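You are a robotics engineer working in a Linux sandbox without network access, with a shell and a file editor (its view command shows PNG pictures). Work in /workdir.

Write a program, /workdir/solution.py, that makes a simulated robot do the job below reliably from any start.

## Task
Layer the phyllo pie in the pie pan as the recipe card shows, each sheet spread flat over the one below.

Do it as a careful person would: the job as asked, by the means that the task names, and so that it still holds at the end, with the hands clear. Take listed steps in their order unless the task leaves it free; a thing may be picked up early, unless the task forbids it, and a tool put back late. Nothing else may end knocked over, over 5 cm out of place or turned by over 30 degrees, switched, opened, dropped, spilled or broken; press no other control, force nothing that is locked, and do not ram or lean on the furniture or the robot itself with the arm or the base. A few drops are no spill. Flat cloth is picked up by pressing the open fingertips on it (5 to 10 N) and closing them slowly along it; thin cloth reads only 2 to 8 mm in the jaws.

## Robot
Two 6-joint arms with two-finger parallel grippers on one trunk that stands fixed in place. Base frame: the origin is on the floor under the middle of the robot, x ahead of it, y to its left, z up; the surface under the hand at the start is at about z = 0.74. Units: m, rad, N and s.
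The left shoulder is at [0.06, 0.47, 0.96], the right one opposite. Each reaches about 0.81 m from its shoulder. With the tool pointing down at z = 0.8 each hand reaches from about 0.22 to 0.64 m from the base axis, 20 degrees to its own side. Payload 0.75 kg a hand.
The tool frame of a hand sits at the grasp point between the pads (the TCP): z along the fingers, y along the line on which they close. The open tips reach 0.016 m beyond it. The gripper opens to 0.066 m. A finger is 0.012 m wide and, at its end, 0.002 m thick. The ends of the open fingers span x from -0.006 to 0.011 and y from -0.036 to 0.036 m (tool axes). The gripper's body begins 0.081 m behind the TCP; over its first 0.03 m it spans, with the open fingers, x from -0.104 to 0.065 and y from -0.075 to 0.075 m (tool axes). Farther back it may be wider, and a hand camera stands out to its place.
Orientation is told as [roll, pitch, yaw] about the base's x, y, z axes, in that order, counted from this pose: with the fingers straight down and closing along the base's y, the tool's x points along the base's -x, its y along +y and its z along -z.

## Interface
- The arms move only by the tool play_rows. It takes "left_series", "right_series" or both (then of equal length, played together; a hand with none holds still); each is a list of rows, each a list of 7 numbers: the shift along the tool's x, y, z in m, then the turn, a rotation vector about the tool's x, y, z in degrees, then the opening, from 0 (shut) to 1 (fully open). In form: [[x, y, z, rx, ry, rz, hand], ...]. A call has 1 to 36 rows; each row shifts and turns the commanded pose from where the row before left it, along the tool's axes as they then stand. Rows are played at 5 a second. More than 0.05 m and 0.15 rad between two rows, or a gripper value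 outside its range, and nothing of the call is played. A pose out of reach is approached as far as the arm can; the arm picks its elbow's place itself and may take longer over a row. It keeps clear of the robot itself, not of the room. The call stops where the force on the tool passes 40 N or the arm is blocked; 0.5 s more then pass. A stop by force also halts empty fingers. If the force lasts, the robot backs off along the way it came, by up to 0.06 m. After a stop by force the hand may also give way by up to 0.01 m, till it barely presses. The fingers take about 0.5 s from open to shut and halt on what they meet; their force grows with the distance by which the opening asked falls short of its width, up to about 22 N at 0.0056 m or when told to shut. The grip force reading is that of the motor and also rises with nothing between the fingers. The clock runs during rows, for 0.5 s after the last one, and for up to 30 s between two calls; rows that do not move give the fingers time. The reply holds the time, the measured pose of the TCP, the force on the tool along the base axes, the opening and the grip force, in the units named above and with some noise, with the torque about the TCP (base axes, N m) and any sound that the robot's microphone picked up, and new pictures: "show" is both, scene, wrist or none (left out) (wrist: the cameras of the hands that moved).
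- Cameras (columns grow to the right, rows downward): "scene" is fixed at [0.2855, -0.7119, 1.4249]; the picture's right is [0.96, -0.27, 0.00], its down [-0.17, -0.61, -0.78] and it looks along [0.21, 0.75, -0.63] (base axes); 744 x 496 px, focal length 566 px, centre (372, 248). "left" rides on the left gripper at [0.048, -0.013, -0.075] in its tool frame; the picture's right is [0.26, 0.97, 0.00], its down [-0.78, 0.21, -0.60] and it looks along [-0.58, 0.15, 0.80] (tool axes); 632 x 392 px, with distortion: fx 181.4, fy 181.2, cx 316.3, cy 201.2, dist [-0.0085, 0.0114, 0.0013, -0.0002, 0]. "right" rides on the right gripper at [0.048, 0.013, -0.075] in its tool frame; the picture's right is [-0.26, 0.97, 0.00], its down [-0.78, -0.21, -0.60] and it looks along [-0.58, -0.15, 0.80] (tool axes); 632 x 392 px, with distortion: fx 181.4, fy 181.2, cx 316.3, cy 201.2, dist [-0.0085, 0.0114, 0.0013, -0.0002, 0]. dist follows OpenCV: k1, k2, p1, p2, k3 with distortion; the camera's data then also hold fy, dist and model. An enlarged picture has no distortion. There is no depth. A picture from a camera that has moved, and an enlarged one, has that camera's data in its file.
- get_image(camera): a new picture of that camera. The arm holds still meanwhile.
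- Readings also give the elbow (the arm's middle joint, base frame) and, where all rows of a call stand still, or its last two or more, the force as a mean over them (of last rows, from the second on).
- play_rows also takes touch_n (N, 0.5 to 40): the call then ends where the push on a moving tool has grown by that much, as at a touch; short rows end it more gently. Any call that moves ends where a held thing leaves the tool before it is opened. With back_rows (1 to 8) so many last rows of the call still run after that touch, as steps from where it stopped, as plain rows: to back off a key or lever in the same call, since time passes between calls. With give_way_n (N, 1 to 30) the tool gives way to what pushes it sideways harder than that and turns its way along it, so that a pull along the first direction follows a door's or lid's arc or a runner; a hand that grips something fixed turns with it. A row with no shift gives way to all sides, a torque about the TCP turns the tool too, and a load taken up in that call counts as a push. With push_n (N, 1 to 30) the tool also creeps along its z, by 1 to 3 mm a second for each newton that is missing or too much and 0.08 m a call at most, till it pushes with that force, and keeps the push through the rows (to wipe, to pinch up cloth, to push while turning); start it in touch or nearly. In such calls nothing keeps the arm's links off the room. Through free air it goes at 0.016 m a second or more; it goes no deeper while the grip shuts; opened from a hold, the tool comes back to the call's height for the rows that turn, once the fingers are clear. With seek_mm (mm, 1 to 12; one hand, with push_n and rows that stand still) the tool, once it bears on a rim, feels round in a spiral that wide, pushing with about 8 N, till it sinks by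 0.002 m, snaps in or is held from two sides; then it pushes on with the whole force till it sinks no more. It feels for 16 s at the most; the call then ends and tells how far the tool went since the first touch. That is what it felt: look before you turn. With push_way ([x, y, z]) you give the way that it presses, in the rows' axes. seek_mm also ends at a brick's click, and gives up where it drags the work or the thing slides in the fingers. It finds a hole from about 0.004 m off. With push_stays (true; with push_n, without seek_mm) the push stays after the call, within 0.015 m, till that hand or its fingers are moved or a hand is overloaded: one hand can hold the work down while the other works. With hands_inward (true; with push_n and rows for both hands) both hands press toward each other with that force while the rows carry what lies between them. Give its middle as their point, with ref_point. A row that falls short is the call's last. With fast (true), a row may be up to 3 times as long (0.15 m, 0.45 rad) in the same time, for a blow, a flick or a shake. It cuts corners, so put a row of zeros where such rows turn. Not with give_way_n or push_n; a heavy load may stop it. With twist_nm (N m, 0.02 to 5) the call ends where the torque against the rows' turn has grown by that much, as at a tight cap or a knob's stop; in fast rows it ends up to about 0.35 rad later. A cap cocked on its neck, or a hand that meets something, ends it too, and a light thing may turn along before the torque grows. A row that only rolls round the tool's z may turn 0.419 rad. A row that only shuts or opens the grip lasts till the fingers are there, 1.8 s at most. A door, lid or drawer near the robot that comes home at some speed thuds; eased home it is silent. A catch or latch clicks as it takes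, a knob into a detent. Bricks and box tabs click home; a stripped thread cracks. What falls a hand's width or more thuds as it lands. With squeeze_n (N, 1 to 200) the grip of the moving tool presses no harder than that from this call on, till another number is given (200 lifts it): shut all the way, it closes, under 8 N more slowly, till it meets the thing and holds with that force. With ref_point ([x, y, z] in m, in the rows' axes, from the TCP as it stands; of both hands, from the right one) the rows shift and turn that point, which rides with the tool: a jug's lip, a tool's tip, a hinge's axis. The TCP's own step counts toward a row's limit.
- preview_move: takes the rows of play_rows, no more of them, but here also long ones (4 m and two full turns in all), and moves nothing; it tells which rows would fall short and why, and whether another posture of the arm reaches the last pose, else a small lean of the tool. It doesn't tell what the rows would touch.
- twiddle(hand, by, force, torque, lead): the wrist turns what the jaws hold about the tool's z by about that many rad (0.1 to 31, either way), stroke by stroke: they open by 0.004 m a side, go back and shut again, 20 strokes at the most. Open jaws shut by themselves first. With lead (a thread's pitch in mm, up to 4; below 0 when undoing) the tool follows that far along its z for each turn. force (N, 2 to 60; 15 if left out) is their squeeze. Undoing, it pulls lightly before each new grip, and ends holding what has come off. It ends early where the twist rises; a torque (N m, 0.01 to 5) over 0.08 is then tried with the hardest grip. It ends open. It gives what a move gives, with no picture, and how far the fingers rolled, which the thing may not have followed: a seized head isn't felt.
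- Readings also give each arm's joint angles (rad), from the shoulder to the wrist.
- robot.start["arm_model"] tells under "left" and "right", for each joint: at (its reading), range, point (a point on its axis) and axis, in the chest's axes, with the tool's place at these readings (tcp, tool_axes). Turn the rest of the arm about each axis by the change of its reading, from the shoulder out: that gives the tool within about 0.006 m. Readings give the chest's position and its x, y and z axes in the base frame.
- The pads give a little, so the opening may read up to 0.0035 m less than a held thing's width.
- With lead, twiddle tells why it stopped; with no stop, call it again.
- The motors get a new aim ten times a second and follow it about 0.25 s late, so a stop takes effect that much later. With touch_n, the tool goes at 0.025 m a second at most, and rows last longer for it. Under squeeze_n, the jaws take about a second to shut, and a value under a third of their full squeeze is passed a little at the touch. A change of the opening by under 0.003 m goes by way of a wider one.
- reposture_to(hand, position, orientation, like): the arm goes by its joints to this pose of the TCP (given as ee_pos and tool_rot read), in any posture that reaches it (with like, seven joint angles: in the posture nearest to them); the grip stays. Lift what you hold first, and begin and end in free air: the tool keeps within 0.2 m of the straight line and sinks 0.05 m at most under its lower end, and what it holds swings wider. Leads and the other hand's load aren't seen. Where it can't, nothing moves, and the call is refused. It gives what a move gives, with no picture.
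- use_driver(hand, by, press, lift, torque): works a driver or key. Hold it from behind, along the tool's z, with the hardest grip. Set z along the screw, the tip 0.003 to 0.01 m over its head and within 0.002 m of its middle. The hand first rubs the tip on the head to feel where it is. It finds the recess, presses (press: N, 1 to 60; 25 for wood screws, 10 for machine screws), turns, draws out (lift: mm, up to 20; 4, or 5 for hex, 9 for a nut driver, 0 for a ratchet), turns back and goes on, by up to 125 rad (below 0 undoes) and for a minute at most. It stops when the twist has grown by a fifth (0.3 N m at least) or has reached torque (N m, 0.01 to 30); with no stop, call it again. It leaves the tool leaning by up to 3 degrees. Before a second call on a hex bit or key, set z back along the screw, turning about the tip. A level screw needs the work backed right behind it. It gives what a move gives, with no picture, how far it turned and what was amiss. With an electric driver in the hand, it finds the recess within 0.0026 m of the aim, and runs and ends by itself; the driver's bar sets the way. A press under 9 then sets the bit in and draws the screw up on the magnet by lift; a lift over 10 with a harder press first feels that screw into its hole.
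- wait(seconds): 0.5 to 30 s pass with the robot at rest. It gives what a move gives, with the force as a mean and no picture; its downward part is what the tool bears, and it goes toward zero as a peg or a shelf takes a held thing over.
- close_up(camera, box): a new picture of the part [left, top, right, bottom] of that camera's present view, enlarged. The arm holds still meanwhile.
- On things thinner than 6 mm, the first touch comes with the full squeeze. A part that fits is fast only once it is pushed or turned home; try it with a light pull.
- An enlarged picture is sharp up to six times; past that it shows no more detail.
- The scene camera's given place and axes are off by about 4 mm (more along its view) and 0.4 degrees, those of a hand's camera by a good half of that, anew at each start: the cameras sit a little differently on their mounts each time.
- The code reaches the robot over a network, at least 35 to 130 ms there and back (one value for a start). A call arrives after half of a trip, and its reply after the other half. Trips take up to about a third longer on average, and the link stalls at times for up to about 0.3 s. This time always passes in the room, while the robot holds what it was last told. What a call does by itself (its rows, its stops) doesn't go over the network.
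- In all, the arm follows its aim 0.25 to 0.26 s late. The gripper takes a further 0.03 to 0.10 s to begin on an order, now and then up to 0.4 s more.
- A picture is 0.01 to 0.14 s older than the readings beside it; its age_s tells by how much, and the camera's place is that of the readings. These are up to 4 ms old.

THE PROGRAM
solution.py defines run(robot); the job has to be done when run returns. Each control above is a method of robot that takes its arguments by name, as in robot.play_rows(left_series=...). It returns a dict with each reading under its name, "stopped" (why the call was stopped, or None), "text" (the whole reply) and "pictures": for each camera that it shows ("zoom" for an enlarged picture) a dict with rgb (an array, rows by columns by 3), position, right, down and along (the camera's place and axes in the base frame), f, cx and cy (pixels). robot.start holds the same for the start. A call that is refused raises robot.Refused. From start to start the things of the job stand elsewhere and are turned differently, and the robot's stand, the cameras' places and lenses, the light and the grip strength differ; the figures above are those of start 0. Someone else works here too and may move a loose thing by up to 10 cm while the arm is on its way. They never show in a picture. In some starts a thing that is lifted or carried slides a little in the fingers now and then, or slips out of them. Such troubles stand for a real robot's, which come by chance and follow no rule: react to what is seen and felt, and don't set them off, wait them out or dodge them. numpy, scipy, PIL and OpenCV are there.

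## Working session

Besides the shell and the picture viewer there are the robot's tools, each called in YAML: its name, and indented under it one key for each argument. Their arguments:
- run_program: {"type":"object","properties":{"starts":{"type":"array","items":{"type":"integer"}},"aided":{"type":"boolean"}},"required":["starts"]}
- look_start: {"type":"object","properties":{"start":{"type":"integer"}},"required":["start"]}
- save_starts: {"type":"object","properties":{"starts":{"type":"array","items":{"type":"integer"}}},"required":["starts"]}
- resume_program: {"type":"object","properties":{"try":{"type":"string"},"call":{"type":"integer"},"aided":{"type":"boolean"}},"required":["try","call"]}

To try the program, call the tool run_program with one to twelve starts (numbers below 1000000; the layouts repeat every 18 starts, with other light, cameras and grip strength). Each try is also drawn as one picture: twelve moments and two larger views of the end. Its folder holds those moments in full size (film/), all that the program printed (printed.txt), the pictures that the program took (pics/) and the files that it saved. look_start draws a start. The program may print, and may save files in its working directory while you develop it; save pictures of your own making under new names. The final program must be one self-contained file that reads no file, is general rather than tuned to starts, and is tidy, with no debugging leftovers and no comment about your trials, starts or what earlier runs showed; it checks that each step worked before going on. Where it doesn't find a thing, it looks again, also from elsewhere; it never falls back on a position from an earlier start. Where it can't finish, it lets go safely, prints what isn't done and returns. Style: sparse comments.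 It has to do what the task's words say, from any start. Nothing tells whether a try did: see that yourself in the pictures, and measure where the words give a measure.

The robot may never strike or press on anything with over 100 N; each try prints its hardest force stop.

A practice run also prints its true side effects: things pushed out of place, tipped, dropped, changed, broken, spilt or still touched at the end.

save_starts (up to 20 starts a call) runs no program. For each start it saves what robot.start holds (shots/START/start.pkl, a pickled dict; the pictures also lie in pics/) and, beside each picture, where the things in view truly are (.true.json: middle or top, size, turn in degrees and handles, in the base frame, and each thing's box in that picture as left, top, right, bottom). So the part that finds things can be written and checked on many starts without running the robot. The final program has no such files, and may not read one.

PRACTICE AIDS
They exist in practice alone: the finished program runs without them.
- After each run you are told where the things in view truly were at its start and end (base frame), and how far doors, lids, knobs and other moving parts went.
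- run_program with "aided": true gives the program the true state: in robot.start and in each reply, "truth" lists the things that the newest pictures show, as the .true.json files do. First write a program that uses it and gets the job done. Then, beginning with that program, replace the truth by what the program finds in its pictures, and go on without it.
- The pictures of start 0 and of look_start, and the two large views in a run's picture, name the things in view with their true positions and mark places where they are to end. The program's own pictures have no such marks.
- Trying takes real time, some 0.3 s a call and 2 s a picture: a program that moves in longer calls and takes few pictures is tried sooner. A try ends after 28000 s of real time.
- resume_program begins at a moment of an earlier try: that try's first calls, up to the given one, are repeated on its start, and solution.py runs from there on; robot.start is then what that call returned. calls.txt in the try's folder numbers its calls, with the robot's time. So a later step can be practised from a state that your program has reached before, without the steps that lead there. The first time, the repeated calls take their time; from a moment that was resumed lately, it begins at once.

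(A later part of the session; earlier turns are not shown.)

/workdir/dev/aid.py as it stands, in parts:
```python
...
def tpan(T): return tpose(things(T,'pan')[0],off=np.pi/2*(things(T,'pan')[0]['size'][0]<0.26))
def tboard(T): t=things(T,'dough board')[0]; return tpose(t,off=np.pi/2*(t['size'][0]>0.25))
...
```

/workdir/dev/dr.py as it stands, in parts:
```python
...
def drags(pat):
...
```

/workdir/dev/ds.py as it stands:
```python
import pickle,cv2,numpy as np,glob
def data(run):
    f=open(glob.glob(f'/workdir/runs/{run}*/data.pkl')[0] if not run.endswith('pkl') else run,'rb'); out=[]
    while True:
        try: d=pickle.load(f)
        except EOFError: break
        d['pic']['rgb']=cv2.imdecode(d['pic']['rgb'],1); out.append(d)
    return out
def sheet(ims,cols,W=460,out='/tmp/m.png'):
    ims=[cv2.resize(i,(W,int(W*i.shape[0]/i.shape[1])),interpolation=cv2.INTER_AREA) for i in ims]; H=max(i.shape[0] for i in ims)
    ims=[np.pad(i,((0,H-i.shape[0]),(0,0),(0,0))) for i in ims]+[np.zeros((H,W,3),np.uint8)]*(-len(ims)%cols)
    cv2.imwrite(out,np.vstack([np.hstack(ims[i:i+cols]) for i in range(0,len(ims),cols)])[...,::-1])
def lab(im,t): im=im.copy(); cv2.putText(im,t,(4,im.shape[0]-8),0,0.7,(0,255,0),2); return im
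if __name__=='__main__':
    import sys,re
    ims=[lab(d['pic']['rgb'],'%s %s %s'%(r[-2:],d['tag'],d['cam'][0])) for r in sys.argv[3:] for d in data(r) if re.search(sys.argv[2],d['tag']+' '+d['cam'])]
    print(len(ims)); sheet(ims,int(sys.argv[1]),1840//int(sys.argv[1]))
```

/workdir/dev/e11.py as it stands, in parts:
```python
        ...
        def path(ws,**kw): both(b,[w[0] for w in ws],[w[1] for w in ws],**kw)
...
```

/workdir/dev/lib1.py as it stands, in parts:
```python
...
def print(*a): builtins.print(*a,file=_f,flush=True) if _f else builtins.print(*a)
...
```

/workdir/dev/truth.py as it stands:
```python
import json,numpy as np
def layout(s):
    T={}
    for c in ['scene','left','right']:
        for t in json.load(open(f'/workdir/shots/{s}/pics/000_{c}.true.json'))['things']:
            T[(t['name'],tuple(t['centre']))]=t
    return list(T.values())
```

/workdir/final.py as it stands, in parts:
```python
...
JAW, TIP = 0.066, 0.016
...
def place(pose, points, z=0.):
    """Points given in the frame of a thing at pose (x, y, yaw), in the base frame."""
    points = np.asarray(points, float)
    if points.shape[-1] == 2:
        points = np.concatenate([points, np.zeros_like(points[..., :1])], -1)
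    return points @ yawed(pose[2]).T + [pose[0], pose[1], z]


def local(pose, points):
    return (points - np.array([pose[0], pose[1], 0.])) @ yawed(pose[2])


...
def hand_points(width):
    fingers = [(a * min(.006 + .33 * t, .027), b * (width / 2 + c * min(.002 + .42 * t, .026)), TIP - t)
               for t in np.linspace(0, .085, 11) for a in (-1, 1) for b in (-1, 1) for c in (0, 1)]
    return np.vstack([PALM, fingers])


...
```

```bash
cd /workdir && for r in 010 011 014 015 016 017 018 019; do echo "#### $r"; d=$(ls -d runs/${r}_* | head -1); grep -n "^def run" -A14 $d/solution.py | cut -c1-170 | head -16; for d in runs/${r}_*; do echo "- $(basename $d)"; (cat $d/log.txt 2>/dev/null || cat $d/printed.txt) | grep -i 'open' | tail -3 | cut -c1-130; done; done | head -230
```

```text
#### 010
110:def run(robot):
111-    b=Bot(robot); A=b.R; n=which(robot.start); pc,py=getpan(robot.start)
112-    w,F,c={8:(0.04,8,-0.089),2:(0.03,10,-0.089),5:(0.05,10,-0.089),11:(0.04,8,-0.018)}[n]
113-    b.L.jump([0.2,0.62,1.1],rpy2R([0,0,rad(40)]))
114-    b.last={**b.last,**robot.get_image(camera='scene')}
115-    K0=sorted(sheets(robot.start),key=lambda k:-k[0][1])
116-    for i in range(2):
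117-        k=min(sheets(b.last),key=lambda k:norm(k[3]-K0[0][3])); d=k[3]-k[0]; y=np.arctan2(d[1],d[0]); K=k[0]*[1,1,0]; u=ee(y); v=np.cross(UP,u)
118-        R=edge(y,rad(90)); T=K+(0.034+w/2)*u+c*v
119-        if i==0: A.jump(T+0.88*UP,R)
120-        A.go([(T+0.83*UP,R,w/0.066),(T+0.80*UP,R)],step=0.02,learn=0.7)
121-        A.go([(T+0.77*UP,R)],step=0.004,touch_n=4,tag='touch')
122-        b.last=robot.play_rows(right_series=[[0,0,0,0,0,0,w/0.066]]*5,push_n=F,show='wrist'); b.note(); print('pushed',A.pose()[0],b.last['right_ft_force'])
123-        b.last=robot.play_rows(right_series=[[0,0,0,0,0,0,float(w/0.066*(1-j/12))] for j in range(1,13)]+[[0,0,0,0,0,0,0]]*2,push_n=F,show='wrist'); b.note(); print('
124-        A.sync(); A.open=0
- 010_start11
     hang [[-31, 31, 228], [-44, -64, 160], [90, -181, 120], [24, -32, 64]] top 117/-8 bot 172/24 open 0.28
     hang [[16, -4, 219], [-34, 17, 158], [-34, -113, 66], [89, 9, 105]] top 82/-113 bot 178/-45 open 0.28
- 010_start2
     hang [[-16, 92, 281], [-21, -36, 193], [55, -81, 79], [94, 91, 99]] top 155/-2 bot 178/-13 open 0.41
     hang [[-42, 60, 220], [13, -51, 195], [151, -75, 139], [80, 81, 90]] top 127/26 bot 178/25 open 0.52
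- 010_start5
     hang [[-72, 64, 244], [-55, -72, 232], [22, -94, 94], [2, 82, 85]] top 138/7 bot 177/6 open 0.28
     hang [[-25, 63, 197], [-30, -68, 210], [55, -121, 127], [12, 46, 82]] top 132/-2 bot 178/14 open 0.24
- 010_start8
     hang [[-17, 81, 267], [-54, -74, 248], [103, -84, 96], [64, 79, 74]] top 161/-13 bot 169/13 open 0.43
     hang [[0, 82, 287], [-24, -83, 265], [147, -52, 143], [51, 69, 88]] top 168/-8 bot 164/39 open 0.4
#### 011
132:def run(robot):
133-    b=Bot(robot); A=b.R; n=which(robot.start); pc,py=getpan(robot.start); pu=ee(py)
134-    b.L.jump([0.15,0.7,1.15],rpy2R([0,0,rad(60)]))
135-    b.last={**b.last,**robot.get_image(camera='scene')}
136-    K0=sorted(sheets(robot.start),key=lambda k:-k[0][1])
137-    for i in range(3):
138-        tilt=2
139-        for tr in range(3):
140-            k=min(sheets(b.last),key=lambda k:norm(k[3][1:]-K0[i][3][1:]))
141-            ok,T,y=pinch(b,A,k,tilt=tilt,first=tr==0)
142-            if ok: break
143-            k2=min(sheets(b.last),key=lambda k:norm(k[3][1:]-K0[i][3][1:])); tilt+=2.5*np.sign(k2[3][0]-k[3][0])
144-        u=ee(y); L=0.162
145-        R=edge(y,rad(80))
146-        A.go([(tipR(T+0.03*u+0.88*UP,R),R),(tipR(T+0.10*u+0.98*UP,R),R)],step=0.02,quiet=True)
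- 011_start0
     hang ph70 [[48, 96, 193], [31, -62, 184], [163, -107, 127], [84, -6, 51]] top 159/-6 bot 149/38 open 0.33
     laid [[-112, -22, 15], [6, -96, 8], [127, -125, 30], [78, 14, 0]] top 140/58 bot 150/19 open 0.74
     END [[-76, 125, 45], [-80, -25, 14], [78, -99, 20], [90, 29, 24]] top 153/-2 bot 129/-5 open 0.82
- 011_start17
     hang ph45 [[48, 77, 194], [41, -52, 201], [225, -86, 120], [194, 87, 95]] top 130/-3 bot 177/10 open 0.65
     laid [[-97, 60, 47], [-105, -55, 28], [126, -70, 1], [102, 106, 0]] top 117/-4 bot 178/8 open 0.84
     END [[-139, 92, 20], [-123, -71, 28], [78, -99, 1], [66, 51, 1]] top 164/6 bot 151/4 open 0.91
- 011_start2
     hang ph45 [[73, 81, 249], [35, 4, 245], [126, -130, 149], [178, 33, 108]] top 86/-26 bot 176/-18 open 0.37
     laid [[-83, 76, 23], [-98, 14, 50], [75, -129, 19], [130, 36, 18]] top 69/-14 bot 174/-18 open 0.73
     END [[-94, 82, 0], [-97, -94, 1], [134, -102, 2], [138, 76, 0]] top 176/-1 bot 178/-1 open 0.99
- 011_start5
     hang ph45 [[219, -49, 136], [106, -19, 225], [-14, 34, 60], [118, 23, 0]] top 147/-105 bot 145/-95 open 0.26
     laid [[-67, 53, 0], [-134, -39, 10], [-136, -113, 13], [-4, -54, 1]] top 114/-36 bot 145/-66 open 0.42
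     END [[-67, 54, 0], [-134, -39, 9], [-136, -113, 14], [-5, -52, 1]] top 115/-36 bot 145/-65 open 0.43
#### 014
189:def run(robot):
190-    b=Bot(robot); A=b.R; B=b.L; n=which(robot.start); pc,py=getpan(robot.start); pu=ee(py); pv=np.cross(UP,pu)
191-    b.L.jump([0.36,0.2,1.0],tool(rad(-60),45))
192-    b.last={**b.last,**robot.get_image(camera='scene')}
193-    K0=sorted(sheets(robot.start),key=lambda k:-k[0][1])
194-    room=lambda P:min(platform(P)-0.016,gap(P,pc,py,0.145,0.1125,0.764)-0.005,P[:,2].min()-0.743)
195-    for i in range(2):
196-        k=min(sheets(b.last),key=lambda k:norm(k[0]-K0[i][0])); d=k[3]-k[0]; y=np.arctan2(d[1],d[0]); K=k[0]*[1,1,0]; u=ee(y); v=np.cross(UP,u); W=0.066
197-        def P(a,c,z,R,w=W): return tipR(K+a*u+c*v+z*UP,R,w)
198-        R1=fit('right',[(abs(ph-45)+0.4*abs(al+15),tool(y+rad(al),ph),(al,ph)) for al in (0,-15,-30,-45,-60) for ph in (45,50,55,60,65)],lambda R:[(P(-0.012,-0.012,0.
199-        R3=fit('right',[(abs(ph-50)+abs(al-0),tool(y+rad(al),ph),(al,ph)) for al in (15,0,-15,-30) for ph in range(45,91,5)],lambda R:[(P(0.018,-0.055,0.779,R),W),(P(
200-        A.jump(P(-0.015,-0.012,0.86,R1),R1)
201-        A.go([(P(-0.012,-0.012,0.78,R1),R1,1),(P(-0.012,-0.012,0.752,R1),R1)],step=0.02,learn=0.7)
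202-        A.go([(P(0.012,-0.017,0.752,R1),R1),(P(0.018,-0.02,0.778,R1),R1)],step=0.008); pile(b.last)
203-        A.go([(P(0.018,-0.055,0.779,R3),R3)],step=0.008); pile(b.last)
- 014_start10
     hang [[11, -24, 183], [114, -116, 262], [230, -94, 57], [70, -137, 0]] top 159/48 bot 175/105 open 0.29
     laid [[-54, -33, 52], [-91, -111, 34], [-62, -73, 72], [34, -144, -4]] top 88/-25 bot 141/-127 open 0.34
     END [[-36, 38, 2], [-143, -65, 45], [-28, -78, 48], [-37, -131, -4]] top 155/-46 bot 75/170 open 0.46
- 014_start13
     hang [[118, 72, 271], [126, 4, 207], [10, -2, 19], [18, 141, 72]] top 94/6 bot 153/-3 open 0.46
     laid [[-92, 59, 45], [-107, 1, 15], [-131, 46, 30], [-106, 126, 12]] top 67/-14 bot 85/-17 open 0.18
     END [[-86, 73, 53], [-104, -14, 17], [-130, 44, 26], [-94, 124, 13]] top 96/-12 bot 89/-25 open 0.18
- 014_start14
     hang [[100, 55, 273], [92, -76, 278], [278, -90, 123], [253, 82, 93]] top 131/-3 bot 177/8 open 0.67
     laid [[-129, 50, 39], [-95, -72, 57], [106, -79, 26], [92, 86, 72]] top 127/16 bot 172/5 open 0.86
     END [[-148, 68, 36], [-139, -84, 17], [101, -68, 1], [85, 108, 10]] top 154/3 bot 176/5 open 0.99
- 014_start9
     hang [[39, 5, 223], [138, -62, 274], [196, -39, 47], [64, -108, 19]] top 130/56 bot 152/117 open 0.22
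     laid [[-101, 48, 30], [-92, -114, 39], [-50, 31, 6], [18, -66, 1]] top 163/3 bot 119/-145 open 0.46
     END [[-124, 87, 45], [-142, -69, 20], [94, -93, 0], [111, 85, 0]] top 159/-6 bot 178/-5 open 1.0
#### 015
211:def run(robot):
212-    b=Bot(robot); A=b.R; B=b.L; n=which(robot.start); pc,py=getpan(robot.start); pu=ee(py); pv=np.cross(UP,pu)
213-    mode,mu={0:('corner',0.15),9:('corner',0.6),2:('corner',0.3),8:('mid',0.1),3:('mid',0.1)}[n]
214-    b.L.jump(pc+0.26*pv-0.03*pu+0.97*UP,tool(rad(-80),35))
215-    b.last={**b.last,**robot.get_image(camera='scene')}
216-    K0=sorted(sheets(robot.start),key=lambda k:-k[0][1])
217-    room=lambda P:min(platform(P)-0.016,gap(P,pc,py,0.145,0.1125,0.764)-0.005,P[:,2].min()-0.743)
218-    room2=lambda P:min(platform(P)-0.018,(P[:,2]+0.02*(np.maximum(abs((P-pc)@pu)-0.125,abs((P-pc)@pv)-0.095)<0)).min()-0.768)
219-    for i in range(3):
220-        k=min(sheets(b.last),key=lambda k:norm(k[0]-K0[i][0])); d=k[3]-k[0]; y=np.arctan2(d[1],d[0]); K=k[0]*[1,1,0]; u=ee(y); v=np.cross(UP,u); W=0.066
221-        known=[s for s in sheets(b.last) if norm(s-k)>1e-6]
222-        def tell(tag): showk(newest(b.last,known),pc,py,tag)
223-        def P(a,c,z,R,w=W): return tipR(K+a*u+c*v+z*UP,R,w)
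224-        R1=fit('right',[(abs(ph-45)+0.4*abs(al+15),tool(y+rad(al),ph),(al,ph)) for al in (0,-15,-30,-45,-60) for ph in (45,50,55,60,65)],lambda R:[(P(-0.012,-0.012,0.
225-        ga,gc=(0.018,-0.018) if mode=='corner' else (0.022,-0.089)
- 015_start0
    j7 h44 -100,71,58 -138,-90,14 92,-143,8 123,27,0 open 0.97 
    j8 h22 -114,89,37 -152,-83,32 72,-132,20 109,39,0 open 1.0 
    END -124,91,21 -145,-83,29 77,-126,23 110,46,0 open 1.0 short [-2, -1, -3, -16, -4, -12] mid [-21. -18.] yaw -11
- 015_start2
    j7 h46 -103,58,59 -89,-105,2 150,-88,20 126,85,0 open 0.98 
    j8 h22 -115,73,41 -108,-104,38 124,-91,0 111,87,0 open 0.98 
    END -126,71,20 -122,-104,6 120,-95,0 114,82,0 open 1.0 short [-2, -1, -1, 0, -3, 1] mid [ -4. -12.] yaw 2
- 015_start8
    j7 h35 -272,20,-13 -215,-57,18 -138,-156,88 -126,-142,23 open 0.46 
    j8 h22 -290,9,-8 -224,-62,18 -137,-147,86 -124,-134,25 open 0.46 
    END -291,8,-10 -224,-62,18 -137,-144,84 -124,-134,24 open 0.46 short [-77, -116, -20, -105, -64, -177] mid [-194.  -83.] yaw -
- 015_start9
    j7 h48 -105,68,48 -121,-92,7 120,-108,11 95,-46,2 open 0.81 
    j8 h22 -119,75,30 -119,-87,12 121,-62,1 102,-9,7 open 0.72 
    END -118,95,4 -123,-78,4 119,-80,1 90,-15,2 open 0.86 short [-5, -106, -7, 0, -5, -78] mid [ -8. -19.] yaw -14
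#### 016
214:def run(robot):
215-    b=Bot(robot); A=b.R; B=b.L; n=which(robot.start); pc,py=getpan(robot.start); pu=ee(py); pv=np.cross(UP,pu)
216-    b.L.jump(pc+0.26*pv-0.03*pu+0.97*UP,tool(rad(-80),35))
217-    b.last={**b.last,**robot.get_image(camera='scene')}
218-    K0=sorted(sheets(robot.start),key=lambda k:-k[0][1])
219-    room=lambda P:min(platform(P)-0.016,gap(P,pc,py,0.145,0.1125,0.764)-0.005,P[:,2].min()-0.743)
220-    for i in range(1):
221-        k=min(sheets(b.last),key=lambda k:norm(k[0]-K0[i][0])); d=k[3]-k[0]; y=np.arctan2(d[1],d[0]); K=k[0]*[1,1,0]; u=ee(y); v=np.cross(UP,u); W=0.066
222-        known=[s for s in sheets(b.last) if norm(s-k)>1e-6]
223-        def P(a,c,z,R,w=W): return tipR(K+a*u+c*v+z*UP,R,w)
224-        R1=fit('right',[(abs(ph-45)+0.4*abs(al+15),tool(y+rad(al),ph),(al,ph)) for al in (0,-15,-30,-45,-60) for ph in (45,50,55,60,65)],lambda R:[(P(-0.012,-0.012,0.
225-        ga,gc={0:(0.018,-0.018),9:(0.018,-0.018),2:(0.028,-0.024),8:(0.028,-0.024)}[n]; a0={0:15,9:-15,2:15,8:-15}[n]
226-        R3=fit('right',[(abs(ph-45)+abs(al-a0),tool(y+rad(al),ph),(al,ph)) for al in (15,0,-15,-30) for ph in range(45,91,5)],lambda R:[(P(ga,gc,0.779,R),W),(P(ga,gc,
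227-        A.jump(P(-0.015,-0.012,0.86,R1),R1)
228-        A.go([(P(-0.012,-0.012,0.78,R1),R1,1),(P(-0.012,-0.012,0.752,R1),R1)],step=0.02,learn=0.7,quiet=True)
- 016_start0
- 016_start2
- 016_start9
#### 017
232:def run(robot):
233-    b=Bot(robot); A=b.R; B=b.L; n=which(robot.start); pc,py=getpan(robot.start); pu=ee(py); pv=np.cross(UP,pu)
234-    ph,over,mu={0:(100,0.03,0.3),9:(100,0.03,0.6),2:(85,0.03,0.6),8:(100,0.0,0.6)}.get(n,(100,0.03,0.6))
235-    def watch(): b.L.jump(pc+0.26*pv-0.0*pu+1.0*UP,tool(rad(-85),40)); b.last={**b.last,**robot.get_image(camera='scene')}
236-    K0=sorted(sheets(robot.start),key=lambda k:-k[0][1])
237-    room=lambda P:min(platform(P)-0.016,gap(P,pc,py,0.145,0.1125,0.764)-0.005,P[:,2].min()-0.743)
238-    room2=lambda P:min(platform(P)-0.018,(P[:,2]+0.02*(np.maximum(abs((P-pc)@pu)-0.125,abs((P-pc)@pv)-0.095)<0)).min()-0.768)
239-    for i in range(3):
240-        watch()
241-        k=min(sheets(b.last),key=lambda k:norm(k[0]-K0[i][0])); d=k[3]-k[0]; y=np.arctan2(d[1],d[0]); K=k[0]*[1,1,0]; u=ee(y); v=np.cross(UP,u); W=0.066
242-        known=[s for s in sheets(b.last) if norm(s-k)>1e-6]
243-        def tell(tag): showk(newest(b.last,known),pc,py,tag)
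244-        def P(a,c,z,R,w=W): return tipR(K+a*u+c*v+z*UP,R,w)
245-        R1=fit('right',[(abs(p-45)+0.4*abs(al+15),tool(y+rad(al),p),(al,p)) for al in (0,-15,-30,-45,-60) for p in (45,50,55,60,65)],lambda R:[(P(-0.012,-0.011,0.752,
246-        ga,gc=0.024,-0.02
- 017_start0
    j3 68,-5,220 -45,-109,140 139,-159,3 158,7,2 open 0.57 
    END -102,85,43 -160,-68,37 58,-154,9 115,9,0 open 1.0 short [-14, -5, -8, -6, -11, -12] mid [-22. -32.] yaw -20
    END -101,93,10 -156,-70,33 62,-149,4 119,12,0 open 1.0 short [-4, -7, -7, -8, -8, -11] mid [-19. -29.] yaw -20
- 017_start2
    j3 24,-26,226 1,-179,140 143,-132,32 101,22,4 open 0.4 
    END -110,74,53 -121,-101,34 116,-103,2 118,71,0 open 0.97 short [-2, -4, -8, -3, -8, -4] mid [  1. -15.] yaw -1
    END -105,73,54 -117,-103,32 122,-101,0 122,73,0 open 0.99 short [0, -4, -9, -1, -9, -1] mid [  5. -14.] yaw 0
- 017_start8
    j3 24,-17,238 27,-155,137 132,-8,0 123,-56,26 open 0.31 
    END -115,83,59 -118,-81,1 114,-70,0 17,-85,9 open 0.64 short [-4, -80, -22, -10, -19, -164] mid [-26. -38.] yaw -23
    END -117,86,42 -116,-85,1 114,-75,0 8,-80,11 open 0.71 short [-2, -71, -32, -12, -15, -176] mid [-28. -38.] yaw -24
- 017_start9
    j3 41,-19,240 68,-109,114 87,-92,1 84,62,25 open 0.32 
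    END -109,76,40 -93,-32,124 101,-68,2 67,103,0 open 0.69 short [-40, -4, -60, -11, -43, -57] mid [-8. 20.] yaw -1
    END -132,74,47 -116,-100,61 110,-70,5 77,96,0 open 0.92 short [-2, -9, -27, -8, -16, -19] mid [-15.   0.] yaw 7
#### 018
233:def run(robot):
234-    b=Bot(robot); A=b.R; B=b.L; n=which(robot.start); pc,py=getpan(robot.start); pu=ee(py); pv=np.cross(UP,pu)
235-    mode,p1,p2=MODES[n]
236-    b.L.jump(pc+0.29*pv-0.0*pu+1.0*UP,tool(rad(-85),40)); b.last={**b.last,**robot.get_image(camera='scene')}
237-    K0=sorted(sheets(robot.start),key=lambda k:-k[0][1])
238-    room=lambda P:min(platform(P)-0.016,gap(P,pc,py,0.145,0.1125,0.764)-0.005,P[:,2].min()-0.743)
239-    room2=lambda P:min(platform(P)-0.018,(P[:,2]+0.02*(np.maximum(abs((P-pc)@pu)-0.125,abs((P-pc)@pv)-0.095)<0)).min()-0.768)
240-    for i in range(3):
241-        k=min(sheets(b.last),key=lambda k:norm(k[0]-K0[i][0])); d=k[3]-k[0]; y=np.arctan2(d[1],d[0]); K=k[0]*[1,1,0]; u=ee(y); v=np.cross(UP,u); W=0.066
242-        known=[s for s in sheets(b.last) if norm(s-k)>1e-6]
243-        def tell(tag): showk(newest(b.last,known),pc,py,tag)
244-        def P(a,c,z,R,w=W): return tipR(K+a*u+c*v+z*UP,R,w)
245-        R1=fit('right',[(abs(p-45)+0.4*abs(al+15),tool(y+rad(al),p),(al,p)) for al in (0,-15,-30,-45,-60) for p in (45,50,55,60,65)],lambda R:[(P(-0.012,-0.011,0.752,
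246-        ga,gc=0.022,-0.019; off=np.arctan2(-0.089-gc,0.121-ga); e0=ee(y+off); L=np.hypot(0.242-ga,(-0.178-gc)); T=K+ga*u+gc*v
247-        e=ee(py+off); end=pc+(ga-0.121)*pu+(gc+0.089)*pv; far=end+L*e; z0=0.744
- 018_start0
    END -125,93,4 -119,-78,20 122,-74,1 115,103,0 open 1.0 short [-6, -1, -2, 0, -2, -3] mid [-2. 11.] yaw 2
    j3 10,-1,219 -68,-111,105 112,-75,1 104,99,20 open 0.43 
    END -125,92,32 -120,-83,14 121,-70,0 111,107,5 open 1.0 short [-2, 0, -4, 0, -3, 0] mid [-4. 12.] yaw 3
- 018_start2
    mid 110,-74,159 -18,-73,43 71,-288,26 234,-226,36 open 0.76 
    in -57,35,141 -109,-95,38 122,-96,0 126,82,1 open 0.75 
    END -126,84,4 -126,-93,1 117,-94,0 117,84,1 open 1.0 short [-1, 0, 1, 1, 1, 1] mid [-5. -5.] yaw -0
- 018_start8
    mid -60,-185,183 -120,-280,47 105,-352,26 148,-184,57 open 0.75 
    in -14,8,199 -35,-133,92 160,-67,19 125,104,27 open 0.63 
    END -129,92,12 -116,-85,1 126,-66,0 111,108,14 open 1.0 short [-1, -3, -1, 1, 0, -1] mid [-2. 12.] yaw 4
- 018_start9
    END -125,87,31 -105,-35,6 120,-74,0 112,101,20 open 0.93 short [-51, -2, -4, -14, -5, -44] mid [ 0. 20.] yaw -3
    j3 6,-8,228 -35,-139,116 168,-105,-4 78,16,6 open 0.54 
    END -127,71,25 -138,-69,0 91,-108,10 44,19,5 open 0.89 short [-36, -43, -62, -9, -18, -97] mid [-32. -21.] yaw -13
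#### 019
298:def run(robot):
299-    b=Bot(robot); n=which(robot.start); pc,py=getpan(robot.start); pu=ee(py); pv=np.cross(UP,pu)
300-    h='left' if n in (14,16) else 'right'; A=b.L if h=='left' else b.R
301-    K0=sorted(sheets(robot.start),key=lambda k:-k[0][1])
302-    for i in range(3):
303-        if h=='right': b.L.jump(np.array([0.42,0.45,1.03]),tool(rad(-70),45))
304-        else: b.R.jump(np.array([0.42,-0.48,1.03]),tool(rad(60),60))
305-        b.last={**b.last,**robot.get_image(camera='scene')}
306-        k=min(sheets(b.last),key=lambda k:norm(k[0]-K0[i][0])); d=k[3]-k[0]; y=np.arctan2(d[1],d[0]); K=k[0]*[1,1,0]; u=ee(y); v=np.cross(UP,u); W=0.066
307-        known=[s for s in sheets(b.last) if norm(s-k)>1e-6]
308-        def tell(tag): showk(newest(b.last,known),pc,py,tag)
309-        def P(a,c,z,R,w=W): return tipR(K+a*u+c*v+z*UP,R,w)
310-        R1,ez,R3,(up,mid,down),info=sheet_plan(h,K,y,pc,py,55 if h=='right' else 0,h_d=0.13,z1=0.744+0.005*i); print(info,'moved',((k[0]-K0[i][0])*1e3).round())
311-        ga,gc=0.021,-0.018; p0=P(0.014,-0.012,0.752,R1)
312-        A.jump(p0-0.03*ez+0.1*UP,R1)
- 019_start10
    END -123,94,17 -95,-78,1 140,-38,7 115,128,33 open 1.0 short [-3, -8, 0, -4, -6, -4] mid [ 9. 26.] yaw 9
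    in 47,40,160 -25,-2,14 183,-89,8 242,56,73 open 0.66 
    END -114,80,49 -75,-82,1 149,-16,28 111,140,43 open 0.98 short [-5, -17, -10, -7, -20, -8] mid [18. 30.] yaw 16
- 019_start13
    END -109,78,50 -58,-80,4 163,-1,30 103,161,10 open 0.99 short [-6, -5, -11, -6, -16, -11] mid [25. 39.] yaw 21
    in -39,21,161 -62,-98,35 165,-68,23 138,107,25 open 0.73 
```

```bash
cd /workdir && for s in 38 43 45 47 58; do echo == $s; grep 'look\|MSG' runs/024_start$s/log.txt | cut -c1-140 | head -7; done; python - <<'E'
exec(open('/workdir/dev/off.py').read())
ims=[]
for s,tags in ((38,None),(47,None),(58,None),(45,None)):
    D=data('024_start%d'%s)
    idx=[i for i,d in enumerate(D) if 'close' in d['tag'] and 'survey' in D[i-1]['tag']]
    i=idx[-1]
    for j in (i-2,i-1,i): ims.append(lab(D[j]['pic']['rgb'],'%d %s %s'%(s,D[j]['tag'],D[j]['cam'])))
mont(ims,3,600)
E
```

```text
== 38
   look p BAD sup 0.35 err 3,4,-2 pan 3,4,-2 tw [ 0.8 -0.5 -0.3] sh [ 2 -3 -2]
   look p BAD sup 0.45 err 5,4,-2 pan 5,4,-2 tw [ 0.8 -0.5 -0.2] sh [ 2 -3 -2]
   look p BAD sup 0.46 err 3,4,-2 pan 3,4,-2 tw [ 0.8 -0.5 -0.3] sh [ 2 -3 -2]
   look p BAD sup 0.31 err 3,3,-1 pan 3,3,-1 tw [ 0.7  0.1 -0.2] sh [ 2 -1 -1]
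   look p BAD sup 0.38 err 3,4,-2 pan 3,4,-2 tw [ 0.8 -0.5 -0.2] sh [ 2 -3 -2]
== 43
   MSG 31 06drag  right hand out of reach, approached as far as the arm can: row 5 (row 5: the arm would meet the robot's body; short by 0.0
   MSG 119 21drag  right hand out of reach, approached as far as the arm can: row 4 (row 4: the arm would meet the robot's body; short by 0.
== 45
   look b BAD sup 0.02 err -65,-67,-6 pan 6,9,1 tw [1.7 0.  1. ] sh [0 2 0]
   look p BAD sup 0.48 err 54,6,1 pan 54,6,1 tw [-0.  -2.1  1.2] sh [1 2 0]
   look p BAD sup 0.47 err 51,6,1 pan 51,6,1 tw [-0.1 -2.1  1.2] sh [1 2 0]
   look p BAD sup 0.49 err 54,6,1 pan 54,6,1 tw [ 0.1 -2.2  1.1] sh [1 2 0]
   look p BAD sup 0.48 err 54,6,1 pan 54,6,1 tw [ 0.  -2.2  1.2] sh [1 2 0]
   look p BAD sup 0.48 err 54,6,1 pan 54,6,1 tw [ 0.1 -2.2  1.1] sh [1 2 0]
== 47
   look p BAD sup 0.30 err 4,5,-1 pan 4,5,-1 tw [-1.2  3.2  2.9] sh [ 2 -3 -2]
   look p BAD sup 0.24 err 4,7,-1 pan 4,7,-1 tw [-0.1  2.9  3. ] sh [ 2 -3 -2]
   look p BAD sup 0.30 err 5,6,-1 pan 5,6,-1 tw [-0.3  3.   2.9] sh [ 3 -3 -2]
   look p BAD sup 0.27 err 4,5,-1 pan 4,5,-1 tw [-1.2  3.4  3.1] sh [ 2 -3 -2]
   look p BAD sup 0.24 err 6,7,-1 pan 6,7,-1 tw [-0.1  2.9  3. ] sh [ 2 -3 -2]
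== 58
   look p OK sup 0.54 err -1,5,0 pan -1,5,0 tw [-2.3 -1.3  1.3] sh [ 0  2 -3]
   look p BAD sup 0.37 err -8,8,1 pan -8,8,1 tw [-2.4 -1.6  2.5] sh [ 2  2 -3]
   look p BAD sup 0.47 err -8,9,1 pan -8,9,1 tw [-1.8 -2.   2. ] sh [ 3  1 -5]
   look p OK sup 0.51 err -9,9,1 pan -9,9,1 tw [-2.  -2.2  1.8] sh [ 3  1 -4]
```

View /tmp/m.png

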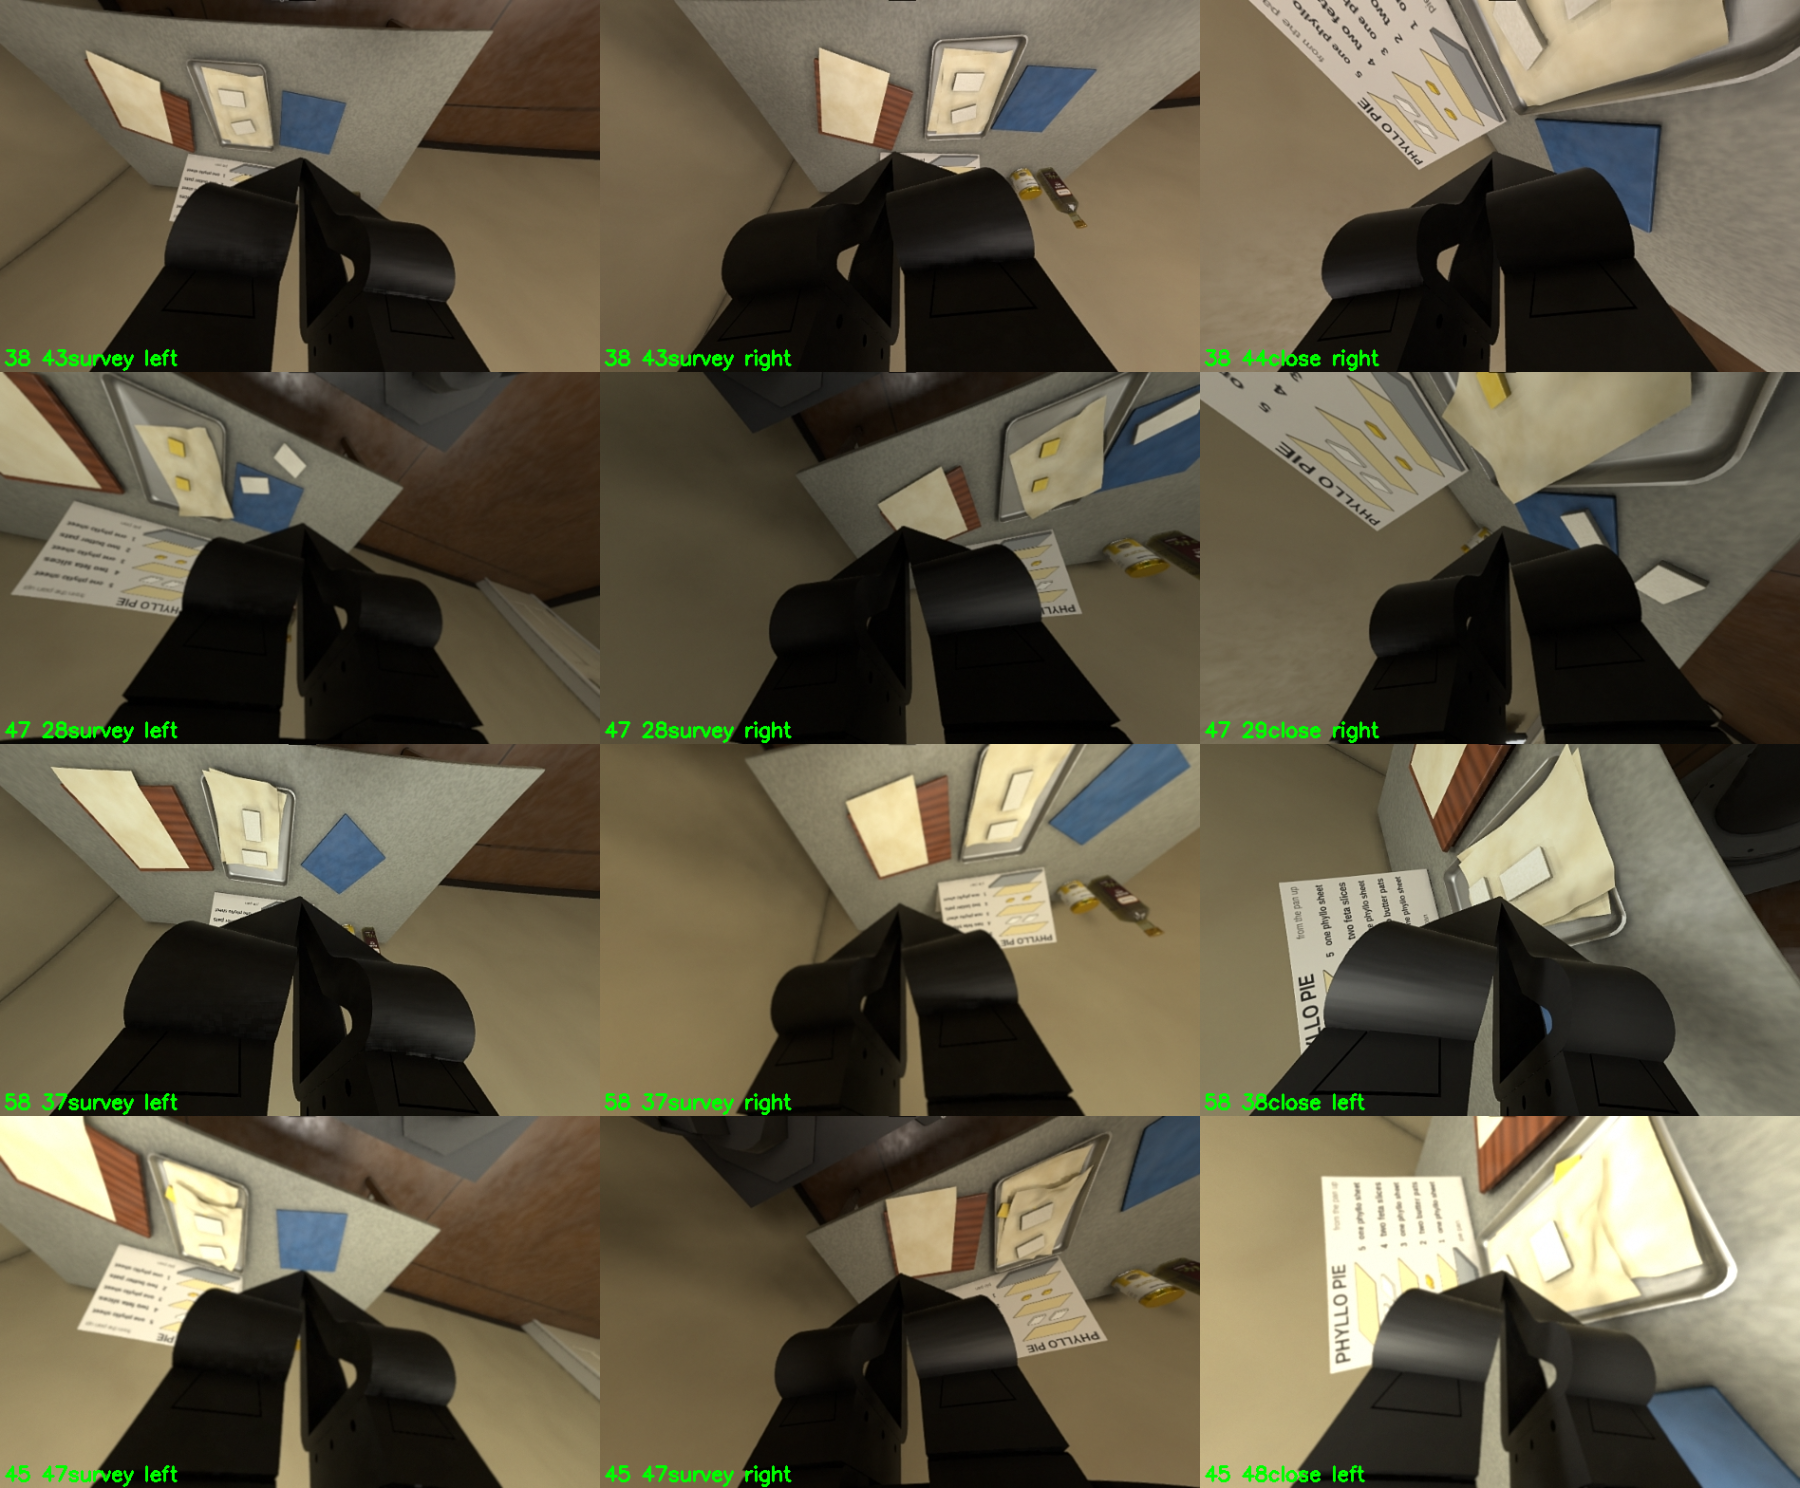

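```bash
cd /workdir && grep -h "body" runs/02[24]_*/rows.txt | cut -c1-260; cat > /tmp/t.py <<'E'
exec(open('/workdir/dev/dr.py').read().split("if __name__")[0])
np.set_printoptions(precision=0)
for d in drags('024'):
    P=d['plan']; r=d['rec'][-1]; q=d['rec'][-2]; R=r['R']; p=r['tip']-TIP*R[:,2]; H=p+hand_points(0.02)@R.T; low=H[H[:,2]<0.86]
    if H[:,0].min()<0.17: print(d['n'],d['i'],P.side[0],P.flip,'moved',(r['tip']-q['tip'])*1e3,'p',p*1e3,'az/pitch',np.degrees([np.arctan2(R[1,2],R[0,2]),-np.arcsin(R[2,2])]),'minx',H[H[:,0].argmin()]*1e3,'low',low[low[:,0].argmin()]*1e3 if len(low) else '')
E
python /tmp/t.py; python - <<'E'
import sys; sys.path.insert(0,'/workdir/dev')
exec(open('/workdir/dev/off.py').read())
np.set_printoptions(precision=3)
for n in range(18):
    T=layout(n); p=tpan(T); b=tboard(T); print(n,'pan',p[:2],'%.0f'%np.degrees(p[2]),'board',b[:2],'%.0f'%np.degrees(b[2]),'rel',local(p,place(b,(0,0)))[:2])
E
```

```text
31 06drag r 16 t42.2 p [300 111 786] F [ 2 10 -4] w 20.1 gf 0.0 ask 0.30 right hand out of reach, approached as far as the arm can: row 5 (row 5: the arm would meet the robot's body; short by 0.011 m and 0.0 rad)
97 21drag l 16 t149.6 p [284 138 805] F [ 3 -2 -4] w 19.9 gf 0.0 ask 0.30 left hand out of reach, approached as far as the arm can: row 5 (row 5: the arm would meet the robot's body; short by 0.006 m and 0.0 rad)
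163 36drag r 16 t258.4 p [302  97 810] F [ 4  9 -4] w 19.3 gf 0.0 ask 0.30 right hand out of reach, approached as far as the arm can: row 6 (row 6: the arm would meet the robot's body; short by 0.011 m and 0.0 rad)
31 06drag r 16 t46.5 p [300  94 789] F [ 1  9 -3] w 19.8 gf 0.0 ask 0.30 right hand out of reach, approached as far as the arm can: row 5 (row 5: the arm would meet the robot's body; short by 0.011 m and 0.0 rad)
119 21drag r 16 t180.6 p [301  98 798] F [ 2 10 -3] w 19.6 gf 0.1 ask 0.30 right hand out of reach, approached as far as the arm can: row 4 (row 4: the arm would meet the robot's body; short by 0.004 m and 0.0 rad)
31 06drag l 16 t43.7 p [275 210 792] F [ 2 -3 -3] w 19.4 gf 0.0 ask 0.30 left hand out of reach, approached as far as the arm can: row 5 (row 5: the arm would meet the robot's body; short by 0.007 m and 0.0 rad)
31 06drag l 16 t47.1 p [314 243 795] F [ 2 -3 -4] w 19.9 gf 0.1 ask 0.30 left hand out of reach, approached as far as the arm can: row 6 (row 6: the arm would meet the robot's body; short by 0.007 m and 0.0 rad)
38 0 r 1 moved [-47.   9. 129.] p [307.  59. 907.] az/pitch [-13.  40.] minx [ 116.   81. 1021.] low 
38 1 r 1 moved [-49.  -1. 130.] p [299.  47. 917.] az/pitch [-2. 35.] minx [  96.   35. 1013.] low 
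41 0 r 1 moved [-45.  13. 127.] p [310.  34. 905.] az/pitch [-19.  40.] minx [ 123.   73. 1021.] low 
42 0 r 1 moved [-13. -11.   7.] p [298. 112. 787.] az/pitch [16. 45.] minx [126.  48. 915.] low [174.  94. 805.]
42 1 l -1 moved [-17.  11.   8.] p [285. 139. 803.] az/pitch [-33.  51.] minx [132. 100. 893.] low [155.  85. 858.]
42 2 r 1 moved [-10. -20.   9.] p [300.  99. 811.] az/pitch [25. 40.] minx [124.  64. 945.] low [176. 103. 834.]
43 0 r 1 moved [-16.  -6.   6.] p [299.  92. 785.] az/pitch [ 6. 46.] minx [121.  55. 915.] low [174.  85. 802.]
43 1 r 1 moved [-11.  -4.   7.] p [301.  96. 796.] az/pitch [ 6. 45.] minx [122.  59. 926.] low [175.  89. 813.]
44 0 r 1 moved [-49.   0. 129.] p [352.  43. 905.] az/pitch [-3. 40.] minx [ 158.   35. 1017.] low 
45 0 l -1 moved [-49.   4. 129.] p [335. 133. 908.] az/pitch [-11.  40.] minx [ 143.  147. 1022.] low 
45 1 l -1 moved [-48.  -3. 130.] p [372. 120. 920.] az/pitch [-2. 35.] minx [ 169.  109. 1016.] low 
47 0 r 1 moved [-46. -15. 129.] p [315.  94. 908.] az/pitch [15. 40.] minx [ 130.   33. 1019.] low 
48 0 l -1 moved [-19.   0.   5.] p [277. 210. 792.] az/pitch [-14.  65.] minx [146. 134. 894.] low [165. 129. 853.]
48 1 l 1 moved [-20.  45. 129.] p [276. 256. 919.] az/pitch [-64.  35.] minx [ 158.  413. 1027.] low 
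48 2 l 1 moved [-20.  46. 129.] p [275. 254. 933.] az/pitch [-65.  35.] minx [ 160.  414. 1041.] low 
49 0 l -1 moved [-32.  -2.  10.] p [313. 241. 795.] az/pitch [-4. 40.] minx [119. 237. 909.] low [160. 151. 837.]
49 1 l -1 moved [-42.  18. 129.] p [291. 267. 926.] az/pitch [-24.  45.] minx [ 116.  317. 1057.] low 
0 pan [ 0.462 -0.002] 1 board [ 0.457 -0.302] -19 rel [-0.01 -0.3 ]
1 pan [0.414 0.084] -5 board [ 0.402 -0.225] -13 rel [ 0.015 -0.309]
2 pan [ 0.455 -0.034] 0 board [ 0.484 -0.36 ] -21 rel [ 0.029 -0.326]
3 pan [ 0.516 -0.031] 2 board [ 0.526 -0.343] 17 rel [-0.001 -0.312]
4 pan [0.451 0.083] -2 board [ 0.463 -0.22 ] 7 rel [ 0.023 -0.302]
5 pan [ 0.472 -0.052] 0 board [ 0.405 -0.327] 2 rel [-0.067 -0.275]
6 pan [0.418 0.052] 1 board [ 0.462 -0.274] -23 rel [ 0.038 -0.327]
7 pan [0.434 0.039] 6 board [ 0.476 -0.277] 17 rel [ 0.009 -0.319]
8 pan [ 0.506 -0.039] -2 board [ 0.544 -0.324] -3 rel [ 0.048 -0.284]
9 pan [0.492 0.047] 1 board [ 0.446 -0.244] -12 rel [-0.051 -0.29 ]
10 pan [0.534 0.085] -7 board [ 0.503 -0.235] -19 rel [ 0.008 -0.321]
11 pan [0.472 0.032] 2 board [ 0.538 -0.291] 15 rel [ 0.055 -0.325]
12 pan [0.4   0.123] 0 board [ 0.438 -0.176] -14 rel [ 0.038 -0.299]
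13 pan [0.45  0.163] -4 board [ 0.489 -0.146] 16 rel [ 0.06  -0.306]
14 pan [0.509 0.073] -8 board [ 0.47  -0.233] -6 rel [ 0.004 -0.308]
15 pan [0.444 0.071] -4 board [ 0.44 -0.26] 13 rel [ 0.019 -0.33 ]
16 pan [0.483 0.081] 2 board [ 0.434 -0.237] 0 rel [-0.06  -0.316]
17 pan [ 0.412 -0.073] -6 board [ 0.442 -0.38 ] -6 rel [ 0.062 -0.302]
```

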